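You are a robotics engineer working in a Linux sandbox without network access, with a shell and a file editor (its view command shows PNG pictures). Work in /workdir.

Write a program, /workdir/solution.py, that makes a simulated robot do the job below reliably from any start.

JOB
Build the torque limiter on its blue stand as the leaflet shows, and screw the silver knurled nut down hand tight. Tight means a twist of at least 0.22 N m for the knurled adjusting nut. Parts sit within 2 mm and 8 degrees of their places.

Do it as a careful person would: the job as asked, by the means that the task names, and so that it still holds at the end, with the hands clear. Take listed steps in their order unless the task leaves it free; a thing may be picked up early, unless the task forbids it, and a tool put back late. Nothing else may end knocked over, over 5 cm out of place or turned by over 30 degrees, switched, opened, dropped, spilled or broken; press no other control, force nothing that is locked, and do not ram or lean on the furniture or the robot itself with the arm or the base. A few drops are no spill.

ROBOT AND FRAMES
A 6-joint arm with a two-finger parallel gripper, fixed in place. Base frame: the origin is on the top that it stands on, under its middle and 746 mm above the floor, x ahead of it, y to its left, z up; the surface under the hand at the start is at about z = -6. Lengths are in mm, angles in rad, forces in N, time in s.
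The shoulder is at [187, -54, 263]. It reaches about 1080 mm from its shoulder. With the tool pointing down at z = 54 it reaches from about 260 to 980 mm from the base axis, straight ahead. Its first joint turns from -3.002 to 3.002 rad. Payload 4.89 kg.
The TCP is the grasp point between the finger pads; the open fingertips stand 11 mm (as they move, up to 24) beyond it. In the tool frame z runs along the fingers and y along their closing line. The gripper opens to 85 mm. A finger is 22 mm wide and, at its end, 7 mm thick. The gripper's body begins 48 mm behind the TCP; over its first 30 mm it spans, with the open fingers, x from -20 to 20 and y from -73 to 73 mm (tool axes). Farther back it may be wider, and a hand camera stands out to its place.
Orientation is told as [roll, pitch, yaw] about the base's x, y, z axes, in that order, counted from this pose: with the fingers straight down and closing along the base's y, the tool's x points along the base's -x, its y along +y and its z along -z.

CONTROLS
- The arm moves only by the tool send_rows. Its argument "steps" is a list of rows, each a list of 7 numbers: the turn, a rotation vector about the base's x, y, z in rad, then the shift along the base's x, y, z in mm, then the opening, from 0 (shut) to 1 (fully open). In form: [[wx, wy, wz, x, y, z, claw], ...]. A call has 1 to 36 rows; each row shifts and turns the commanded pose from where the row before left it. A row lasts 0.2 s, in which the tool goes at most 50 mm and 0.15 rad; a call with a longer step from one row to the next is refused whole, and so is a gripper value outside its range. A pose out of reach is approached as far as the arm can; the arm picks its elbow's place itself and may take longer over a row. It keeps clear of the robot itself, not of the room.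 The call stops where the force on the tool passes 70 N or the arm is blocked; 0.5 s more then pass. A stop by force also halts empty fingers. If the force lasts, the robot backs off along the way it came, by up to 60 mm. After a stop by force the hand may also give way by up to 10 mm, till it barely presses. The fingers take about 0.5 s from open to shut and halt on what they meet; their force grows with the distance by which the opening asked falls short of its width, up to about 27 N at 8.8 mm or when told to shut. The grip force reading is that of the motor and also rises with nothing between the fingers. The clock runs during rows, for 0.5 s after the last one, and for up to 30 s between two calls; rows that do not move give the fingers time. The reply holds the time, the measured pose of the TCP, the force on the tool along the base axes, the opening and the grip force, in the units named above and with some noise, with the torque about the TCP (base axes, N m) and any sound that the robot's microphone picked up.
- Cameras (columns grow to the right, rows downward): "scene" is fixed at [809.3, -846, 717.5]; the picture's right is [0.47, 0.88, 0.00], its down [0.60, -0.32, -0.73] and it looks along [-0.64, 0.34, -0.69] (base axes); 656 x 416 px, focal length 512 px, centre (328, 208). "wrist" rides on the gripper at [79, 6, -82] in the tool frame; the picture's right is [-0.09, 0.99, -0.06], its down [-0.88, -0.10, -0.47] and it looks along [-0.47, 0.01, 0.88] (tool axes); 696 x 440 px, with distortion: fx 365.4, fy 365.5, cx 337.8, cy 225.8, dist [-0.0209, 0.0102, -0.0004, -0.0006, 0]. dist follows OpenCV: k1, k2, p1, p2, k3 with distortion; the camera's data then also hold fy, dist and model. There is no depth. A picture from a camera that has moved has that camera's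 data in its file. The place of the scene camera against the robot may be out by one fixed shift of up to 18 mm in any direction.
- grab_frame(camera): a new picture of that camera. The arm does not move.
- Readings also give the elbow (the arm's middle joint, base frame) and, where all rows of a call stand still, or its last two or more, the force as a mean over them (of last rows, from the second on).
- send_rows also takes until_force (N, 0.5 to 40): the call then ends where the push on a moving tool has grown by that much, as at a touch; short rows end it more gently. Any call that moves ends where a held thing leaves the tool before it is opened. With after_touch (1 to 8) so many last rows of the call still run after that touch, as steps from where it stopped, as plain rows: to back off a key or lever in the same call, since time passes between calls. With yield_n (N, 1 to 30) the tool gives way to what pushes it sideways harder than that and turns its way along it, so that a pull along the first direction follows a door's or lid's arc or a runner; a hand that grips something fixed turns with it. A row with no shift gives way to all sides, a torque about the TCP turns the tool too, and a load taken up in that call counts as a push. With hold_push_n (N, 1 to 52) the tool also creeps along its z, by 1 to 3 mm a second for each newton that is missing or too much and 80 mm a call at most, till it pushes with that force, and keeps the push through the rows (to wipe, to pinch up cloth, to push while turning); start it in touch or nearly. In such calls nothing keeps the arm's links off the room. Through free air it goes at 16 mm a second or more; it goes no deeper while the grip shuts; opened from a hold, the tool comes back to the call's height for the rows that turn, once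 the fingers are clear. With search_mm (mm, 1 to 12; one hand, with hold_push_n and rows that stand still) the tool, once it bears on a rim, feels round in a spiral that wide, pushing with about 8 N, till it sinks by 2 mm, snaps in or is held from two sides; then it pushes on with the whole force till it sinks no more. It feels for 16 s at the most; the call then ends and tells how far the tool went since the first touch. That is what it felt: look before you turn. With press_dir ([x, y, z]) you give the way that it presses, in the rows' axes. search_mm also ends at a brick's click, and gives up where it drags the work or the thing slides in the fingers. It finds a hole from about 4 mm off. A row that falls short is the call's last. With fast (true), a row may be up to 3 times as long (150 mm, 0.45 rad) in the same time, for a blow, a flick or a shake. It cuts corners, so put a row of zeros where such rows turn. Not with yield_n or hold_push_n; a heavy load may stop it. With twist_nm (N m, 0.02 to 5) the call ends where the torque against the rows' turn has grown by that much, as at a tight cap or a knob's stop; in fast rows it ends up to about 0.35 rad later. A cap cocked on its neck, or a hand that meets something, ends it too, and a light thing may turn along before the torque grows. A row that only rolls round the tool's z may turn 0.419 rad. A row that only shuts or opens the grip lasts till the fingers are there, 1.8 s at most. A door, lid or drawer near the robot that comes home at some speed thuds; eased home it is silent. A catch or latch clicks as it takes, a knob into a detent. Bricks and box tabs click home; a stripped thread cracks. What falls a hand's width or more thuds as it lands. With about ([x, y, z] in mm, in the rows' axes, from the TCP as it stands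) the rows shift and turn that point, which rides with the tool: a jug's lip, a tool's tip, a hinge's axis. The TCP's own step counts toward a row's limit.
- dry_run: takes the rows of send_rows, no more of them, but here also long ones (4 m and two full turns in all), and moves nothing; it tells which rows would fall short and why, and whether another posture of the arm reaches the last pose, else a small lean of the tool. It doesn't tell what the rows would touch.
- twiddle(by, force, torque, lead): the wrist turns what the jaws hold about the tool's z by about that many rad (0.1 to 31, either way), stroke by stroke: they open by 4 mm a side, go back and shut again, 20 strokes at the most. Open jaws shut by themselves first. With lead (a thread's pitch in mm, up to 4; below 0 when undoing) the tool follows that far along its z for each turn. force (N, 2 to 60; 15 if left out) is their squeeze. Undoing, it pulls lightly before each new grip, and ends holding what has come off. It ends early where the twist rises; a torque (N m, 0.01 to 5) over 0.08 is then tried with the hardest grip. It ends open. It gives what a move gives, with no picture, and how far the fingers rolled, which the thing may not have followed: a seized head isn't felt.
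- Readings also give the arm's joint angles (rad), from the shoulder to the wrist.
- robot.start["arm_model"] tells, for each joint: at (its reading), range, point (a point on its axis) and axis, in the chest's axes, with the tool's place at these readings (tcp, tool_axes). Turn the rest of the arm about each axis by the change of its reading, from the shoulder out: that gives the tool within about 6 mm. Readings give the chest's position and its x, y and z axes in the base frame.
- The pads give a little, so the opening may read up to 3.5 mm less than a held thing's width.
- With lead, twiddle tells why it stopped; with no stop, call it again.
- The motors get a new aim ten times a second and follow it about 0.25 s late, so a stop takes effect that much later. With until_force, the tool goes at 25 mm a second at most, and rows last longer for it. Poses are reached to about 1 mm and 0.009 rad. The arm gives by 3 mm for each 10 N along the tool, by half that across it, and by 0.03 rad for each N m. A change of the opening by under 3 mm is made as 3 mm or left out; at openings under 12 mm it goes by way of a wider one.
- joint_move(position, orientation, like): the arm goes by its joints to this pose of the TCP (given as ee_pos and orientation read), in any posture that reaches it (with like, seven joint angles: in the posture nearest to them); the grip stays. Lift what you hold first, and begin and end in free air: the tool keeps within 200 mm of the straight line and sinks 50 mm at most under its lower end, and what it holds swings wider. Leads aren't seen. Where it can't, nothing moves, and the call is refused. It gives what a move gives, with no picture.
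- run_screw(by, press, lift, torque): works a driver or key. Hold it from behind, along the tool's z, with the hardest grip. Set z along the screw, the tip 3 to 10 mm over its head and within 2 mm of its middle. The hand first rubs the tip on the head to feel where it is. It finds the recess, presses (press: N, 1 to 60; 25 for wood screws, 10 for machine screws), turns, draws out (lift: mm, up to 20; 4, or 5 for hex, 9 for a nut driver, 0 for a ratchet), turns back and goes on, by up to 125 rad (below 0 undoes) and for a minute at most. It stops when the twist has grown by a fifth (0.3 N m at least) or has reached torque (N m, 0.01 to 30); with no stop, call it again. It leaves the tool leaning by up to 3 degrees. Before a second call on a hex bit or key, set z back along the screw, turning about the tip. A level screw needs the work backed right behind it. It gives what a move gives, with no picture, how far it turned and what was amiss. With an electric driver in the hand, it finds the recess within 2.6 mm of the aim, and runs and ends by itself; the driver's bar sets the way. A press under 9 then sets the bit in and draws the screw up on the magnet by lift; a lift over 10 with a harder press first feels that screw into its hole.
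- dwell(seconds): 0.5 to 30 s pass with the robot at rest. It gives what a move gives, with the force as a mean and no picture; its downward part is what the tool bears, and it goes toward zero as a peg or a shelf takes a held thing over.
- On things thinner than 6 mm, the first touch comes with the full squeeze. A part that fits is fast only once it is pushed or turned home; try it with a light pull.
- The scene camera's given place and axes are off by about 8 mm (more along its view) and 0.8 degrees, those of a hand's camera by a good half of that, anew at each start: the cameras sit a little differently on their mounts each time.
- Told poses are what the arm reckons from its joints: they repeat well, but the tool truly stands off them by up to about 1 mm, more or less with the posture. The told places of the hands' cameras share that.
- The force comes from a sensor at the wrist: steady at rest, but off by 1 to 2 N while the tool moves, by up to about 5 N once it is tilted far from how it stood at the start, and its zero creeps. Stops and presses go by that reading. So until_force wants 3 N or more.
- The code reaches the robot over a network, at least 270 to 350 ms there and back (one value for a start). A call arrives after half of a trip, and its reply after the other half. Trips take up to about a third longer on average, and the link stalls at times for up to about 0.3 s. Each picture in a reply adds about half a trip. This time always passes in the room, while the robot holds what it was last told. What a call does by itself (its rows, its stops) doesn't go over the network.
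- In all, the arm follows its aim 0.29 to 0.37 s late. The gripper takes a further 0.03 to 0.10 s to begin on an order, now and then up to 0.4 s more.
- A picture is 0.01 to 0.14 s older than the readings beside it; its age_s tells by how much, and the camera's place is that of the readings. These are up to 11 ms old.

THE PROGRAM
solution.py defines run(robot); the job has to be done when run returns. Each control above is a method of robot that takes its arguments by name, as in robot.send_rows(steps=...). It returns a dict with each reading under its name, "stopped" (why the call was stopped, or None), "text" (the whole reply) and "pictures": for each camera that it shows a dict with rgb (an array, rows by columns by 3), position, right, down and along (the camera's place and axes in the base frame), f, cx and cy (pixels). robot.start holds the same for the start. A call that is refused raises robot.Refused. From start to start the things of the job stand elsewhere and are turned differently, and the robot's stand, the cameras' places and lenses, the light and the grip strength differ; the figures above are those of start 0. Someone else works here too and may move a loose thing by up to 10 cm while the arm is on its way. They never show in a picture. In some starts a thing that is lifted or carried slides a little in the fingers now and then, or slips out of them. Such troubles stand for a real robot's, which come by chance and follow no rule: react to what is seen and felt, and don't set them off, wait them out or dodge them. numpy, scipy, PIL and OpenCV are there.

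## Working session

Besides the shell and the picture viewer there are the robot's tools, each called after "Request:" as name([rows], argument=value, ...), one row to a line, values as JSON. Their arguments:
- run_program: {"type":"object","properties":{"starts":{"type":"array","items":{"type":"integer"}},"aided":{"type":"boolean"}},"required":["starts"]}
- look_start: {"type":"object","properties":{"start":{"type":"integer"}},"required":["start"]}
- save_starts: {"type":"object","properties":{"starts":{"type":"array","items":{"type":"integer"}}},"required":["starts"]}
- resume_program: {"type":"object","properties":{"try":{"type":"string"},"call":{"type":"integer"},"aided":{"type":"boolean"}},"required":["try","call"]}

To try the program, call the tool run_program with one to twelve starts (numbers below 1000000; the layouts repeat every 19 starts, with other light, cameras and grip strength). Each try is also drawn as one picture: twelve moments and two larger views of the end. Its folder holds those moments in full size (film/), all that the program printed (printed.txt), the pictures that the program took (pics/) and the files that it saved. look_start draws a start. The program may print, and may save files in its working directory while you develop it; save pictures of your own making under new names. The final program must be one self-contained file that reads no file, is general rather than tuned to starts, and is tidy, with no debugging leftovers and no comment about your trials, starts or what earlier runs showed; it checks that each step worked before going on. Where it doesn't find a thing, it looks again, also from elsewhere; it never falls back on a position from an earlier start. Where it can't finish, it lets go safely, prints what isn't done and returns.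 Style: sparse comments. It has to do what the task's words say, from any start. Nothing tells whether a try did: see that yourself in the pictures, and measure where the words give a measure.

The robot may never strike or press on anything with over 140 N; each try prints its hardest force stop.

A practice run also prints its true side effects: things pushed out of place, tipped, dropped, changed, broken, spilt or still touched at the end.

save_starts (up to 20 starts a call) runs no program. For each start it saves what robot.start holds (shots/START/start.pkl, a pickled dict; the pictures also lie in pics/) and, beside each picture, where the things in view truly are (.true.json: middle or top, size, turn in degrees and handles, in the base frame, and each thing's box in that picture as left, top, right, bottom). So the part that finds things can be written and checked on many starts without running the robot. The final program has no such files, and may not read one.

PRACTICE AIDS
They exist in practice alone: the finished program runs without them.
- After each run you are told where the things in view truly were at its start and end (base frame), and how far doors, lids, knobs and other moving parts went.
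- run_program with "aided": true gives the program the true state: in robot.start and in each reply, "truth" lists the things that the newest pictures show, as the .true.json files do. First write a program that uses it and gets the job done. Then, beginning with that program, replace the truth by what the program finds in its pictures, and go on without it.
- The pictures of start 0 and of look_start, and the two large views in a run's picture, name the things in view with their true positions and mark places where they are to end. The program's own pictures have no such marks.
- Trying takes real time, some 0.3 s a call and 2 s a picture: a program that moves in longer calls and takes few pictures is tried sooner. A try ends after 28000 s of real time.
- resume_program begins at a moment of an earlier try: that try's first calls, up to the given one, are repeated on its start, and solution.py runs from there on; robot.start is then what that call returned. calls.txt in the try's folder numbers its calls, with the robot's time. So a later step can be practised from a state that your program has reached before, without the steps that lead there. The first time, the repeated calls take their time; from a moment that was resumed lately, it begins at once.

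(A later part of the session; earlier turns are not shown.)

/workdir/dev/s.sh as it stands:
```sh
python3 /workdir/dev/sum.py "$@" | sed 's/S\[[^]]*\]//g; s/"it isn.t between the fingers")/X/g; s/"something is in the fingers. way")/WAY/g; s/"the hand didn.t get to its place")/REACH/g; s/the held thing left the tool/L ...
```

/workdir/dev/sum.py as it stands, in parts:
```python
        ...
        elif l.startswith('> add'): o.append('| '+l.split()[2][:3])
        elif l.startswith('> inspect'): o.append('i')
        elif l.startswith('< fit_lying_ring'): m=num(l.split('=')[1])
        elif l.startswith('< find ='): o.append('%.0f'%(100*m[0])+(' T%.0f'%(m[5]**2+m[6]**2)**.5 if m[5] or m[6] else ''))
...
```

Request:
run_program(starts=[192,194,195,197,198,199,200,201,202,203,204,205])

```text
start 192: the program ran to its end; ended at 840 s after 326 calls; force stops 0; side effects: none; picture: runs/032_start192/film.png
truly, at the start (base frame, mm): limiter stand middle [722.0, -441.0, 34.0], turned 37.0 degrees; friction lining middle [633.0, -296.0, 20.0], turned 173.0 degrees; bronze centre bush middle [451.0, -394.0, 21.0], turned 136.0 degrees; plate sprocket middle [580.0, -370.0, 22.0], turned -19.0 degrees; friction lining middle [505.0, -317.0, 20.0], turned 128.0 degrees; pressure plate middle [529.0, -448.0, 22.0], turned -29.0 degrees; knurled adjusting nut middle [502.0, -515.0, 2.0], turned -49.0 degrees; limiter leaflet middle [780.0, -145.0, 132.0], turned -33.0 degrees; parts board middle [543.0, -344.0, 8.0], turned -35.0 degrees
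truly, at the end (base frame, mm): limiter stand middle [722.0, -441.0, 34.0], turned 37.0 degrees; plate sprocket middle [722.0, -442.0, 52.0], turned -23.0 degrees; friction lining middle [722.0, -441.0, 58.0], turned 130.0 degrees; pressure plate middle [722.0, -441.0, 63.0], turned 37.0 degrees; knurled adjusting nut middle [722.0, -441.0, 74.0], turned -48.0 degrees; parts board middle [543.0, -344.0, 8.0], turned -35.0 degrees; coupling stand middle [869.0, -598.0, 43.0], turned 6.0 degrees; limiter leaflet middle [780.0, -145.0, 132.0], turned -33.0 degrees; upper coupling hub middle [1049.0, -665.0, 22.0], turned -33.0 degrees; new spider middle [1005.0, -733.0, 13.0], turned -33.0 degrees
The nut has to be taken again: it lay upside down and was turned over
The nut has to be taken again: it lay upside down and was turned over
The torque limiter is built and its nut is tight.

start 194: the program ran to its end; ended at 869 s after 355 calls; force stops 0; side effects: none; picture: runs/032_start194/film.png
truly, at the start (base frame, mm): limiter stand middle [434.0, -263.0, 42.0], turned -99.0 degrees; friction lining middle [665.0, -261.0, 28.0], turned -165.0 degrees; bronze centre bush middle [761.0, -270.0, 29.0], turned 158.0 degrees; plate sprocket middle [656.0, -355.0, 29.0], turned -25.0 degrees; friction lining middle [644.0, -452.0, 28.0], turned 0.0 degrees; pressure plate middle [751.0, -365.0, 29.0], turned -144.0 degrees; knurled adjusting nut middle [773.0, -492.0, 21.0], turned -150.0 degrees; parts board middle [703.0, -361.0, 14.0], turned 174.0 degrees; limiter leaflet middle [580.0, -619.0, 126.0], turned 176.0 degrees; coupling stand middle [255.0, -346.0, 50.0], turned -172.0 degrees
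truly, at the end (base frame, mm): limiter stand middle [434.0, -263.0, 42.0], turned -99.0 degrees; friction lining middle [434.0, -263.0, 66.0], turned -176.0 degrees; plate sprocket middle [434.0, -264.0, 61.0], turned -39.0 degrees; pressure plate middle [434.0, -263.0, 71.0], turned -99.0 degrees; knurled adjusting nut middle [434.0, -263.0, 83.0], turned -156.0 degrees; coupling stand middle [255.0, -346.0, 50.0], turned -172.0 degrees; parts board middle [703.0, -360.0, 14.0], turned 174.0 degrees; limiter leaflet middle [580.0, -619.0, 126.0], turned 176.0 degrees; upper coupling hub middle [56.0, -281.0, 29.0], turned 174.0 degrees; new spider middle [64.0, -202.0, 19.0], turned 174.0 degrees
The nut has to be taken again: it lay upside down and was turned over
The nut has to be taken again: it lay upside down and was turned over
The torque limiter is built and its nut is tight.

start 195: the program ran to its end; ended at 827 s after 319 calls; force stops 0; side effects: none; picture: runs/032_start195/film.png
truly, at the start (base frame, mm): limiter stand middle [871.0, -78.0, 33.0], turned -160.0 degrees; friction lining middle [710.0, 31.0, 20.0], turned 180.0 degrees; bronze centre bush middle [619.0, -135.0, 21.0], turned -164.0 degrees; plate sprocket middle [708.0, -55.0, 21.0], turned 167.0 degrees; friction lining middle [623.0, -51.0, 20.0], turned -170.0 degrees; pressure plate middle [703.0, -139.0, 21.0], turned 21.0 degrees; knurled adjusting nut middle [893.0, -190.0, 3.0], turned -145.0 degrees; wooden mallet middle [466.0, 164.0, 24.0], turned 78.0 degrees; lid middle [211.0, 236.0, 153.0], turned 39.0 degrees; bench oil can middle [211.0, 236.0, 79.0], turned 39.0 degrees; limiter leaflet middle [764.0, 195.0, 120.0], turned -8.0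 degrees; parts board middle [665.0, -53.0, 9.0], turned -3.0 degrees
truly, at the end (base frame, mm): limiter stand middle [870.0, -78.0, 33.0], turned -160.0 degrees; plate sprocket middle [870.0, -78.0, 49.0], turned 160.0 degrees; friction lining middle [870.0, -78.0, 54.0], turned -170.0 degrees; pressure plate middle [870.0, -78.0, 58.0], turned 20.0 degrees; knurled adjusting nut middle [870.0, -78.0, 69.0], turned 7.0 degrees; coupling stand middle [1071.0, -106.0, 47.0], turned -17.0 degrees; parts board middle [665.0, -53.0, 9.0], turned -3.0 degrees; limiter leaflet middle [764.0, 195.0, 120.0], turned -8.0 degrees; upper coupling hub middle [1258.0, -142.0, 24.0], turned -5.0 degrees; new spider middle [1251.0, -222.0, 15.0], turned -5.0 degrees
The nut has to be taken again: it lay upside down and was turned over
The nut has to be taken again: it lay upside down and was turned over
The torque limiter is built and its nut is tight.

start 197: the program ran to its end; ended at 821 s after 336 calls; force stops 0; side effects: none; picture: runs/032_start197/film.png
truly, at the start (base frame, mm): limiter stand middle [226.0, 462.0, 35.0], turned -113.0 degrees; friction lining middle [164.0, 634.0, 22.0], turned 75.0 degrees; bronze centre bush middle [181.0, 719.0, 23.0], turned -116.0 degrees; plate sprocket middle [251.0, 618.0, 23.0], turned 64.0 degrees; friction lining middle [267.0, 704.0, 22.0], turned -97.0 degrees; pressure plate middle [338.0, 604.0, 23.0], turned 86.0 degrees; knurled adjusting nut middle [242.0, 817.0, 5.0], turned -43.0 degrees; parts board middle [259.0, 661.0, 10.0], turned -100.0 degrees
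truly, at the end (base frame, mm): limiter stand middle [225.0, 461.0, 35.0], turned -113.0 degrees; plate sprocket middle [225.0, 462.0, 52.0], turned 67.0 degrees; friction lining middle [226.0, 461.0, 57.0], turned -101.0 degrees; pressure plate middle [225.0, 461.0, 62.0], turned 65.0 degrees; knurled adjusting nut middle [225.0, 461.0, 73.0], turned -105.0 degrees; coupling stand middle [276.0, 273.0, 47.0], turned -81.0 degrees; parts board middle [259.0, 661.0, 10.0], turned -100.0 degrees; limiter leaflet middle [533.0, 603.0, 132.0], turned -93.0 degrees; upper coupling hub middle [278.0, 101.0, 28.0], turned -89.0 degrees; new spider middle [193.0, 99.0, 17.0], turned -89.0 degrees; parts board middle [236.0, 55.0, 7.0], turned -89.0 degrees
The nut has to be taken again: it lay upside down and was turned over
The nut has to be taken again: it lay upside down and was turned over
The torque limiter is built and its nut is tight.

start 198: the program ran to its end; ended at 878 s after 356 calls; force stops 0; side effects: none; picture: runs/032_start198/film.png
truly, at the start (base frame, mm): limiter stand middle [641.0, -550.0, 32.0], turned 37.0 degrees; friction lining middle [373.0, -602.0, 18.0], turned -50.0 degrees; bronze centre bush middle [315.0, -531.0, 19.0], turned 125.0 degrees; plate sprocket middle [444.0, -546.0, 19.0], turned -66.0 degrees; friction lining middle [516.0, -486.0, 18.0], turned -57.0 degrees; pressure plate middle [386.0, -474.0, 19.0], turned -25.0 degrees; knurled adjusting nut middle [350.0, -386.0, 0.0], turned -135.0 degrees
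truly, at the end (base frame, mm): limiter stand middle [641.0, -550.0, 32.0], turned 37.0 degrees; plate sprocket middle [641.0, -550.0, 50.0], turned -64.0 degrees; friction lining middle [641.0, -550.0, 55.0], turned -53.0 degrees; pressure plate middle [641.0, -550.0, 60.0], turned 37.0 degrees; knurled adjusting nut middle [641.0, -550.0, 71.0], turned 97.0 degrees; coupling stand middle [812.0, -622.0, 42.0], turned -42.0 degrees; parts board middle [414.0, -509.0, 6.0], turned -51.0 degrees; limiter leaflet middle [724.0, -257.0, 115.0], turned -37.0 degrees; upper coupling hub middle [899.0, -771.0, 21.0], turned -38.0 degrees; new spider middle [845.0, -839.0, 12.0], turned -38.0 degrees; coupling leaflet middle [1052.0, -522.0, 115.0], turned -38.0 degrees; parts board middle [908.0, -833.0, 2.0], turned -38.0 degrees; scrap tray middle [1010.0, -704.0, 4.0], turned -38.0 degrees
The nut has to be taken again: it lay upside down and was turned over
The nut has to be taken again: it lay upside down and was turned over
The torque limiter is built and its nut is tight.

start 199: the program ran to its end; ended at 787 s after 333 calls; force stops 0; side effects: none; picture: runs/032_start199/film.png
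truly, at the start (base frame, mm): limiter stand middle [137.0, 867.0, 33.0], turned -140.0 degrees; friction lining middle [228.0, 662.0, 20.0], turned -86.0 degrees; bronze centre bush middle [218.0, 573.0, 21.0], turned 81.0 degrees; plate sprocket middle [140.0, 674.0, 21.0], turned -93.0 degrees; friction lining middle [52.0, 685.0, 20.0], turned -83.0 degrees; pressure plate middle [128.0, 584.0, 21.0], turned 128.0 degrees; knurled adjusting nut middle [319.0, 648.0, 2.0], turned 33.0 degrees; wooden mallet middle [-84.0, 458.0, 26.0], turned -178.0 degrees; limiter leaflet middle [-114.0, 758.0, 132.0], turned 82.0 degrees; parts board middle [134.0, 628.0, 7.0], turned 83.0 degrees
truly, at the end (base frame, mm): limiter stand middle [137.0, 867.0, 33.0], turned -140.0 degrees; friction lining middle [137.0, 867.0, 56.0], turned -75.0 degrees; plate sprocket middle [137.0, 867.0, 51.0], turned -100.0 degrees; pressure plate middle [137.0, 867.0, 61.0], turned -140.0 degrees; knurled adjusting nut middle [137.0, 867.0, 72.0], turned -41.0 degrees; coupling stand middle [212.0, 1030.0, 45.0], turned 122.0 degrees; limiter leaflet middle [-114.0, 758.0, 132.0], turned 82.0 degrees; parts board middle [134.0, 628.0, 7.0], turned 83.0 degrees; upper coupling hub middle [248.0, 1196.0, 23.0], turned 69.0 degrees; new spider middle [331.0, 1164.0, 15.0], turned 69.0 degrees; coupling leaflet middle [-53.0, 1224.0, 132.0], turned 82.0 degrees; parts board middle [306.0, 1224.0, 4.0], turned 69.0 degrees
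The nut has to be taken again: it lay upside down and was turned over
The nut has to be taken again: it lay upside down and was turned over
The torque limiter is built and its nut is tight.

start 200: the program ran to its end; ended at 859 s after 365 calls; force stops 0; side effects: none; picture: runs/032_start200/film.png
truly, at the start (base frame, mm): limiter stand middle [494.0, -107.0, 35.0], turned 158.0 degrees; friction lining middle [633.0, -37.0, 22.0], turned 39.0 degrees; bronze centre bush middle [701.0, 14.0, 23.0], turned 39.0 degrees; plate sprocket middle [684.0, -104.0, 23.0], turned -128.0 degrees; friction lining middle [734.0, -173.0, 22.0], turned 42.0 degrees; pressure plate middle [751.0, -53.0, 23.0], turned 70.0 degrees; knurled adjusting nut middle [617.0, -268.0, 5.0], turned 13.0 degrees; coupling stand middle [302.0, -219.0, 46.0], turned -168.0 degrees; parts board middle [717.0, -78.0, 10.0], turned -143.0 degrees; limiter leaflet middle [703.0, -417.0, 131.0], turned -169.0 degrees
truly, at the end (base frame, mm): limiter stand middle [493.0, -106.0, 35.0], turned 158.0 degrees; friction lining middle [493.0, -106.0, 55.0], turned 27.0 degrees; plate sprocket middle [494.0, -107.0, 51.0], turned -142.0 degrees; pressure plate middle [493.0, -106.0, 60.0], turned -21.0 degrees; knurled adjusting nut middle [493.0, -106.0, 70.0], turned 74.0 degrees; coupling stand middle [302.0, -219.0, 46.0], turned -168.0 degrees; parts board middle [717.0, -79.0, 10.0], turned -143.0 degrees; limiter leaflet middle [703.0, -417.0, 131.0], turned -169.0 degrees; new spider middle [126.0, -170.0, 17.0], turned -168.0 degrees
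The nut has to be taken again: it isn't between the fingers
The nut has to be taken again: it lay upside down and was turned over
The nut has to be taken again: it lay upside down and was turned over
The torque limiter is built and its nut is tight.

start 201: the program ran to its end; ended at 927 s after 381 calls; force stops 0; side effects: none; picture: runs/032_start201/film.png
truly, at the start (base frame, mm): limiter stand middle [571.0, -236.0, 35.0], turned 67.0 degrees; friction lining middle [719.0, -135.0, 21.0], turned 16.0 degrees; bronze centre bush middle [808.0, -131.0, 22.0], turned 0.0 degrees; plate sprocket middle [721.0, -222.0, 22.0], turned 172.0 degrees; friction lining middle [724.0, -315.0, 21.0], turned 156.0 degrees; pressure plate middle [811.0, -220.0, 22.0], turned 19.0 degrees; knurled adjusting nut middle [909.0, -219.0, 3.0], turned 101.0 degrees; parts board middle [766.0, -222.0, 9.0], turned -178.0 degrees; coupling stand middle [374.0, -281.0, 44.0], turned 176.0 degrees
truly, at the end (base frame, mm): limiter stand middle [571.0, -236.0, 35.0], turned 67.0 degrees; friction lining middle [571.0, -236.0, 57.0], turned 0.0 degrees; plate sprocket middle [571.0, -236.0, 52.0], turned 147.0 degrees; pressure plate middle [571.0, -236.0, 62.0], turned 67.0 degrees; knurled adjusting nut middle [571.0, -236.0, 73.0], turned -95.0 degrees; coupling stand middle [374.0, -281.0, 44.0], turned 176.0 degrees; parts board middle [767.0, -221.0, 9.0], turned -178.0 degrees; limiter leaflet middle [741.0, -545.0, 130.0], turned -170.0 degrees; upper coupling hub middle [193.0, -285.0, 26.0], turned -174.0 degrees; new spider middle [184.0, -202.0, 15.0], turned -174.0 degrees
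The nut has to be taken again: there is no room to turn it over
The nut has to be taken again: it lay upside down and was turned over
The nut has to be taken again: it lay upside down and was turned over
The torque limiter is built and its nut is tight.

start 202: the program ran to its end; ended at 888 s after 379 calls; force stops 0; side effects: none; picture: runs/032_start202/film.png
truly, at the start (base frame, mm): limiter stand middle [471.0, -107.0, 31.0], turned -40.0 degrees; friction lining middle [672.0, -191.0, 18.0], turned 170.0 degrees; bronze centre bush middle [767.0, -22.0, 19.0], turned 171.0 degrees; plate sprocket middle [676.0, -106.0, 19.0], turned 18.0 degrees; friction lining middle [764.0, -110.0, 18.0], turned 175.0 degrees; pressure plate middle [680.0, -19.0, 19.0], turned -149.0 degrees; knurled adjusting nut middle [546.0, -317.0, 1.0], turned 96.0 degrees; coupling stand middle [298.0, -268.0, 44.0], turned 175.0 degrees; upper coupling hub middle [117.0, -282.0, 22.0], turned -171.0 degrees; new spider middle [103.0, -198.0, 13.0], turned -171.0 degrees
truly, at the end (base frame, mm): limiter stand middle [470.0, -106.0, 31.0], turned -40.0 degrees; friction lining middle [470.0, -107.0, 53.0], turned 159.0 degrees; plate sprocket middle [470.0, -107.0, 48.0], turned -1.0 degrees; pressure plate middle [470.0, -107.0, 58.0], turned 140.0 degrees; knurled adjusting nut middle [470.0, -106.0, 68.0], turned 9.0 degrees; coupling stand middle [298.0, -268.0, 44.0], turned 175.0 degrees; parts board middle [720.0, -108.0, 6.0], turned 178.0 degrees; limiter leaflet middle [664.0, -461.0, 122.0], turned -168.0 degrees; new spider middle [103.0, -198.0, 13.0], turned -171.0 degrees; upper coupling hub middle [117.0, -282.0, 22.0],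 turned -171.0 degrees
The lining has to be taken again: stopped in row 4: the held thing left the tool; the commanded pose is now the measured one
The nut has to be taken again: it lay upside down and was turned over
The nut has to be taken again: it lay upside down and was turned over
The torque limiter is built and its nut is tight.

start 203: the program ran to its end; ended at 1096 s after 390 calls; force stops 0; side effects: none; picture: runs/032_start203/film.png
truly, at the start (base frame, mm): limiter stand middle [542.0, -157.0, 38.0], turned -26.0 degrees; friction lining middle [692.0, -31.0, 24.0], turned 14.0 degrees; bronze centre bush middle [787.0, -6.0, 25.0], turned -163.0 degrees; plate sprocket middle [716.0, -123.0, 25.0], turned -161.0 degrees; friction lining middle [809.0, -101.0, 24.0], turned 7.0 degrees; pressure plate middle [738.0, -221.0, 25.0], turned 52.0 degrees; knurled adjusting nut middle [828.0, 18.0, 17.0], turned 90.0 degrees; parts board middle [763.0, -112.0, 10.0], turned -166.0 degrees
truly, at the end (base frame, mm): limiter stand middle [540.0, -157.0, 38.0], turned -27.0 degrees; friction lining middle [541.0, -157.0, 63.0], turned -1.0 degrees; plate sprocket middle [540.0, -158.0, 57.0], turned 172.0 degrees; pressure plate middle [541.0, -157.0, 68.0], turned -28.0 degrees; knurled adjusting nut middle [540.0, -157.0, 80.0], turned 6.0 degrees; coupling stand middle [340.0, -197.0, 44.0], turned -172.0 degrees; parts board middle [763.0, -112.0, 10.0], turned -166.0 degrees; limiter leaflet middle [721.0, -401.0, 134.0], turned -169.0 degrees
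The nut has to be taken again: it lay upside down and was turned over
The nut has to be taken again: stopped in row 3: the held thing left the tool; the commanded pose is now the measured one
The nut has to be taken again: it isn't between the fingers
The nut has to be taken again: it sat badly in the fingers and was laid down
The torque limiter is built and its nut is tight.

start 204: the program ran to its end; ended at 1434 s after 627 calls; force stops 0; side effects: none; picture: runs/032_start204/film.png
truly, at the start (base frame, mm): limiter stand middle [878.0, 127.0, 32.0], turned -79.0 degrees; friction lining middle [711.0, -132.0, 18.0], turned -11.0 degrees; bronze centre bush middle [617.0, -132.0, 19.0], turned -177.0 degrees; plate sprocket middle [712.0, -38.0, 19.0], turned 2.0 degrees; friction lining middle [618.0, -38.0, 18.0], turned 11.0 degrees; pressure plate middle [711.0, 55.0, 19.0], turned 57.0 degrees; knurled adjusting nut middle [551.0, 54.0, 3.0], turned -17.0 degrees; parts board middle [665.0, -38.0, 5.0], turned 0.0 degrees
truly, at the end (base frame, mm): limiter stand middle [878.0, 127.0, 32.0], turned -79.0 degrees; bronze centre bush middle [878.0, 126.0, 50.0], turned -156.0 degrees; plate sprocket middle [877.0, 126.0, 50.0], turned 32.0 degrees; friction lining middle [879.0, 128.0, 70.0], turned 34.0 degrees; pressure plate middle [940.0, 189.0, 6.0], turned 159.0 degrees; knurled adjusting nut middle [868.0, 184.0, 20.0], turned -146.0 degrees; limiter leaflet middle [732.0, 324.0, 115.0], turned 15.0 degrees; coupling stand middle [1054.0, 83.0, 42.0], turned 7.0 degrees; parts board middle [665.0, -38.0, 5.0], turned 0.0 degrees; coupling leaflet middle [1149.0, 400.0, 115.0], turned 9.0 degrees; upper coupling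 hub middle [1228.0, 121.0, 22.0], turned 9.0 degrees; scrap tray middle [1256.0, 247.0, 3.0], turned 9.0 degrees; new spider middle [1243.0, 32.0, 12.0], turned 9.0 degrees
The nut has to be taken again: there is no room to turn it over
The nut has to be taken again: there is no room to turn it over
The nut has to be taken again: it isn't between the fingers
The nut has to be taken again: there is no room to turn it over
The nut has to be taken again: there is no room to turn it over
The nut has to be taken again: there is no room to turn it over
The nut has to be taken again: there is no room to turn it over
The nut has to be taken again: it isn't between the fingers
The nut has to be taken again: there is no room to turn it over
The nut has to be taken again: there is no room to turn it over
Not finished: the nut couldn't be put in its place. Still to be fitted: nut.

start 205: the program ran to its end; ended at 877 s after 355 calls; force stops 0; side effects: none; picture: runs/032_start205/film.png
truly, at the start (base frame, mm): limiter stand middle [206.0, 429.0, 33.0], turned 31.0 degrees; friction lining middle [60.0, 544.0, 20.0], turned 125.0 degrees; bronze centre bush middle [36.0, 631.0, 21.0], turned 118.0 degrees; plate sprocket middle [146.0, 567.0, 21.0], turned 84.0 degrees; friction lining middle [234.0, 587.0, 20.0], turned -69.0 degrees; pressure plate middle [123.0, 654.0, 21.0], turned 154.0 degrees; knurled adjusting nut middle [74.0, 738.0, 2.0], turned 22.0 degrees; parts board middle [135.0, 610.0, 7.0], turned -75.0 degrees; coupling stand middle [254.0, 270.0, 42.0], turned -65.0 degrees
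truly, at the end (base frame, mm): limiter stand middle [206.0, 428.0, 33.0], turned 31.0 degrees; friction lining middle [206.0, 429.0, 56.0], turned 106.0 degrees; plate sprocket middle [206.0, 429.0, 51.0], turned 71.0 degrees; pressure plate middle [206.0, 428.0, 61.0], turned -150.0 degrees; knurled adjusting nut middle [206.0, 428.0, 72.0], turned 31.0 degrees; coupling stand middle [254.0, 270.0, 42.0], turned -65.0 degrees; parts board middle [135.0, 611.0, 7.0], turned -75.0 degrees; limiter leaflet middle [420.0, 626.0, 129.0], turned -79.0 degrees; upper coupling hub middle [265.0, 73.0, 25.0], turned -78.0 degrees; new spider middle [177.0, 54.0, 15.0], turned -78.0 degrees; coupling leaflet middle [541.0, 165.0, 129.0], turned -78.0 degrees
The plate has to be taken again: stopped in row 3: the held thing left the tool; the commanded pose is now the measured one
The nut has to be taken again: it lay upside down and was turned over
The nut has to be taken again: it lay upside down and was turned over
The torque limiter is built and its nut is tight.
```

```bash
cd /workdir && sed -i "s/elif l.startswith('< fit_lying_ring'): m=num(l.split('=')\[1\])/elif l.startswith('< fit_lying_ring'): m=max(m,num(l.split('=')[1]))/; s/o.append('i')/o.append('i'); m=[0]/" dev/sum.py; dev/s.sh 032 | sed 's/ cal.*| nut/ nut/; s/pick:.it lay upside down and was turned over.)/FLIP/g; s/turn_over:.there is no room to turn it over.)/NOROOM/g'; for s in 201 204; do grep -B3 -A1 "^! turn_over" runs/032_start$s/log.txt | head -24| cut -c1-190; echo; done
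```

```text
192 L2 nut i 99 HOOKseen0 FLIP i 83 HOOKseen1 FLIP i 93 HOOKseen0 h75 L4.7 tw tw tw! E-0.1 964s
194 L4 nut i 97 HOOKseen0 FLIP i 95 HOOKseen1 FLIP i 99 HOOKseen0 h90 L4.9 tw tw tw! E-0.1 1028s
195 L5 nut i 95 HOOKseen0 FLIP i 85 HOOKseen1 FLIP i 95 HOOKseen0 h82 L4.2 tw tw tw! E-0.1 1061s
197 L7 nut i 99 HOOKseen0  FLIP i 86 HOOKseen1 FLIP i 91 HOOKseen0 h78 L10.8 tw tw tw! E0.1 1067s
198 L8 nut i i 100 HOOKseen0 FLIP i 89 HOOKseen1 FLIP i 95 HOOKseen0 h70 L4.3 tw tw tw! E-0.3 1044s
199 L9 nut i 99 HOOKseen0 FLIP i 84 HOOKseen1 FLIP i 94 HOOKseen0 h81 L4.8 tw tw tw! E-0.3 957s
200 L10 nut i 100 HOOKseen0 close_on:X i 100 HOOKseen0 FLIP i 84 HOOKseen1 FLIP i 93 HOOKseen0 h93 L5.3 tw tw tw! E0.0 1071s
201 L11 nut i 100 HOOKseen0 NOROOM PUT_DOWN i 100 HOOKseen0 FLIP i 93 HOOKseen1 FLIP i 100 HOOKseen0 h87 L5.5 tw tw tw! E-0.2 1111s
202 L12 nut i 100 HOOKseen0 FLIP i 95 HOOKseen1 FLIP i 100 HOOKseen0 h86 L4.7 tw tw tw! E-0.0 1062s
203 L13 nut i 90 HOOKseen0 FLIP i 93 HOOKseen1 check_stand:'row 3: LEFT i 94 HOOKseen1 close_on:X i 79 T52 HOOKseen0 h69(-2.5 0.3 -0.1 p-23) PUT_DOWN carry:'it sat badly in the fingers and was laid  i 100 HOOKseen0 h88 L7.0 tw tw tw tw tw tw! E-0.2 1344s
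204 L14 nut i 100 T15 HOOKseen0  NOROOM PUT_DOWN i 96 HOOKseen0 NOROOM PUT_DOWN i 95 HOOKseen0 close_on:X i 93 T53 HOOKseen0 NOROOM PUT_DOWN i 99 HOOKseen0 NOROOM PUT_DOWN i 98 HOOKseen0 NOROOM PUT_DOWN i 98 HOOKseen0 NOROOM PUT_DOWN i 86 HOOKseen1 close_on:X i 85 HOOKseen1 NOROOM PUT_DOWN i 89 HOOKseen1 NOROOM PUT_DOWN add:"the nut couldn't be put in its place") 1524s
205 L15 nut i 100 HOOKseen0 FLIP i 91 HOOKseen1 FLIP i 99 HOOKseen0 h85(-0.2 0.4 -2.6 p0) L5.2 tw tw! E-0.4 1017s
     . 234 send [ 0.5 -0.4 26.1] t 514.4 [578.1, -292.8, 66.8] [-0.002, -0.405, -1.11] F [0.2, -0.7, -1.8] [0.06, 0.02, 0.0] o 41.1  
     . 235 send [ 10.2 -20.4  -7.5] u10 t 517.9 [588.1, -313.1, 60.5] [-0.005, 1.044, -1.11] F [-0.6, 2.7, -0.7] [-0.32, -0.09, 0.11] o 41.1 row 11: the arm was blocked; the comma 
     . 236 send [-7.1 14.2  9.2] t 520.6 [580.8, -299.5, 69.6] [-0.005, -0.005, -1.108] F [0.2, -0.2, -1.2] [0.01, 0.02, 0.0] o 41.1  
! turn_over Setback('there is no room to turn it over')
! pick Setback('there is no room to turn it over')

     . 252 send [ 1.4  0.7 26.3] t 535.4 [852.9, 69.6, 64.1] [0.0, -0.398, -1.653] F [-0.2, 2.0, -4.7] [-0.49, 0.01, 0.0] o 43.7  
     . 253 send [ -1.9 -22.6  -8. ] u10 t 538.9 [850.9, 47.2, 56.7] [0.003, 1.005, -1.646] F [-2.5, -2.6, 4.6] [-0.5, -0.07, -0.26] o 43.7 row 11: F changed by as much as was as 
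     . 254 send [ 1.1 15.1  7.7] t 541.5 [851.4, 62.8, 64.4] [-0.002, -0.009, -1.651] F [-0.6, 0.2, -1.5] [-0.05, -0.07, 0.0] o 43.7  
! turn_over Setback('there is no room to turn it over')
! pick Setback('there is no room to turn it over')
--
     . 292 send [-0. -0. 26.] t 626.0 [852.9, 69.2, 63.1] [-0.002, -0.4, -1.651] F [-0.4, 2.1, -3.5] [-0.42, -0.01, 0.0] o 43.1  
     . 293 send [ -1.9 -22.5  -7.7] u10 t 629.5 [851.0, 47.7, 55.4] [0.0, 1.014, -1.648] F [-3.0, -2.5, 4.4] [-0.53, -0.09, -0.32] o 43.1 row 11: F changed by as much as was as 
     . 294 send [ 1.2 14.7  8.7] t 632.2 [851.6, 62.2, 64.0] [0.0, -0.04, -1.655] F [-0.1, 0.4, -1.9] [-0.07, 0.0, -0.01] o 43.1  
! turn_over Setback('there is no room to turn it over')
! pick Setback('there is no room to turn it over')
--
     . 326 send [-0.1 -1.3 -3.1] u5 t 705.5 [852.3, 69.2, 36.9] [0.0, -0.396, -1.649] F [0.5, 1.4, -2.3] [-0.34, 0.1, -0.05] o 53.5  
     . 327 send [0. 0. 0.] t 707.4 [852.4, 69.6, 37.6] [0.0, -0.396, -1.648] F [0.0, 2.4, 0.2] [-0.36, 0.03, -0.03] o 29.7  
! close_on Setback("it isn't between the fingers")
! turn_over Setback("it isn't between the fingers")
! pick Setback("it isn't between the fingers")
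--
     . 374 send [ 0.4 -0.8 26.5] t 863.7 [853.6, 69.2, 63.6] [0.0, -0.401, -1.65] F [0.5, 2.0, -3.2] [-0.41, 0.08, -0.04] o 43.1  
     . 375 send [ -2.1 -22.5  -7.8] u10 t 867.3 [850.9, 47.2, 55.2] [-0.002, 1.035, -1.651] F [-3.3, -2.7, 5.5] [-0.67, -0.1, -0.35] o 43.1 row 11: F changed by as much as was as 
     . 376 send [ 1.2 15.2  8.9] t 870.0 [852.0, 62.5, 64.7] [0.0, -0.026, -1.648] F [-0.2, 0.7, -2.1] [-0.14, -0.04, 0.03] o 43.1  
! turn_over Setback('there is no room to turn it over')
! pick Setback('there is no room to turn it over')
--
```

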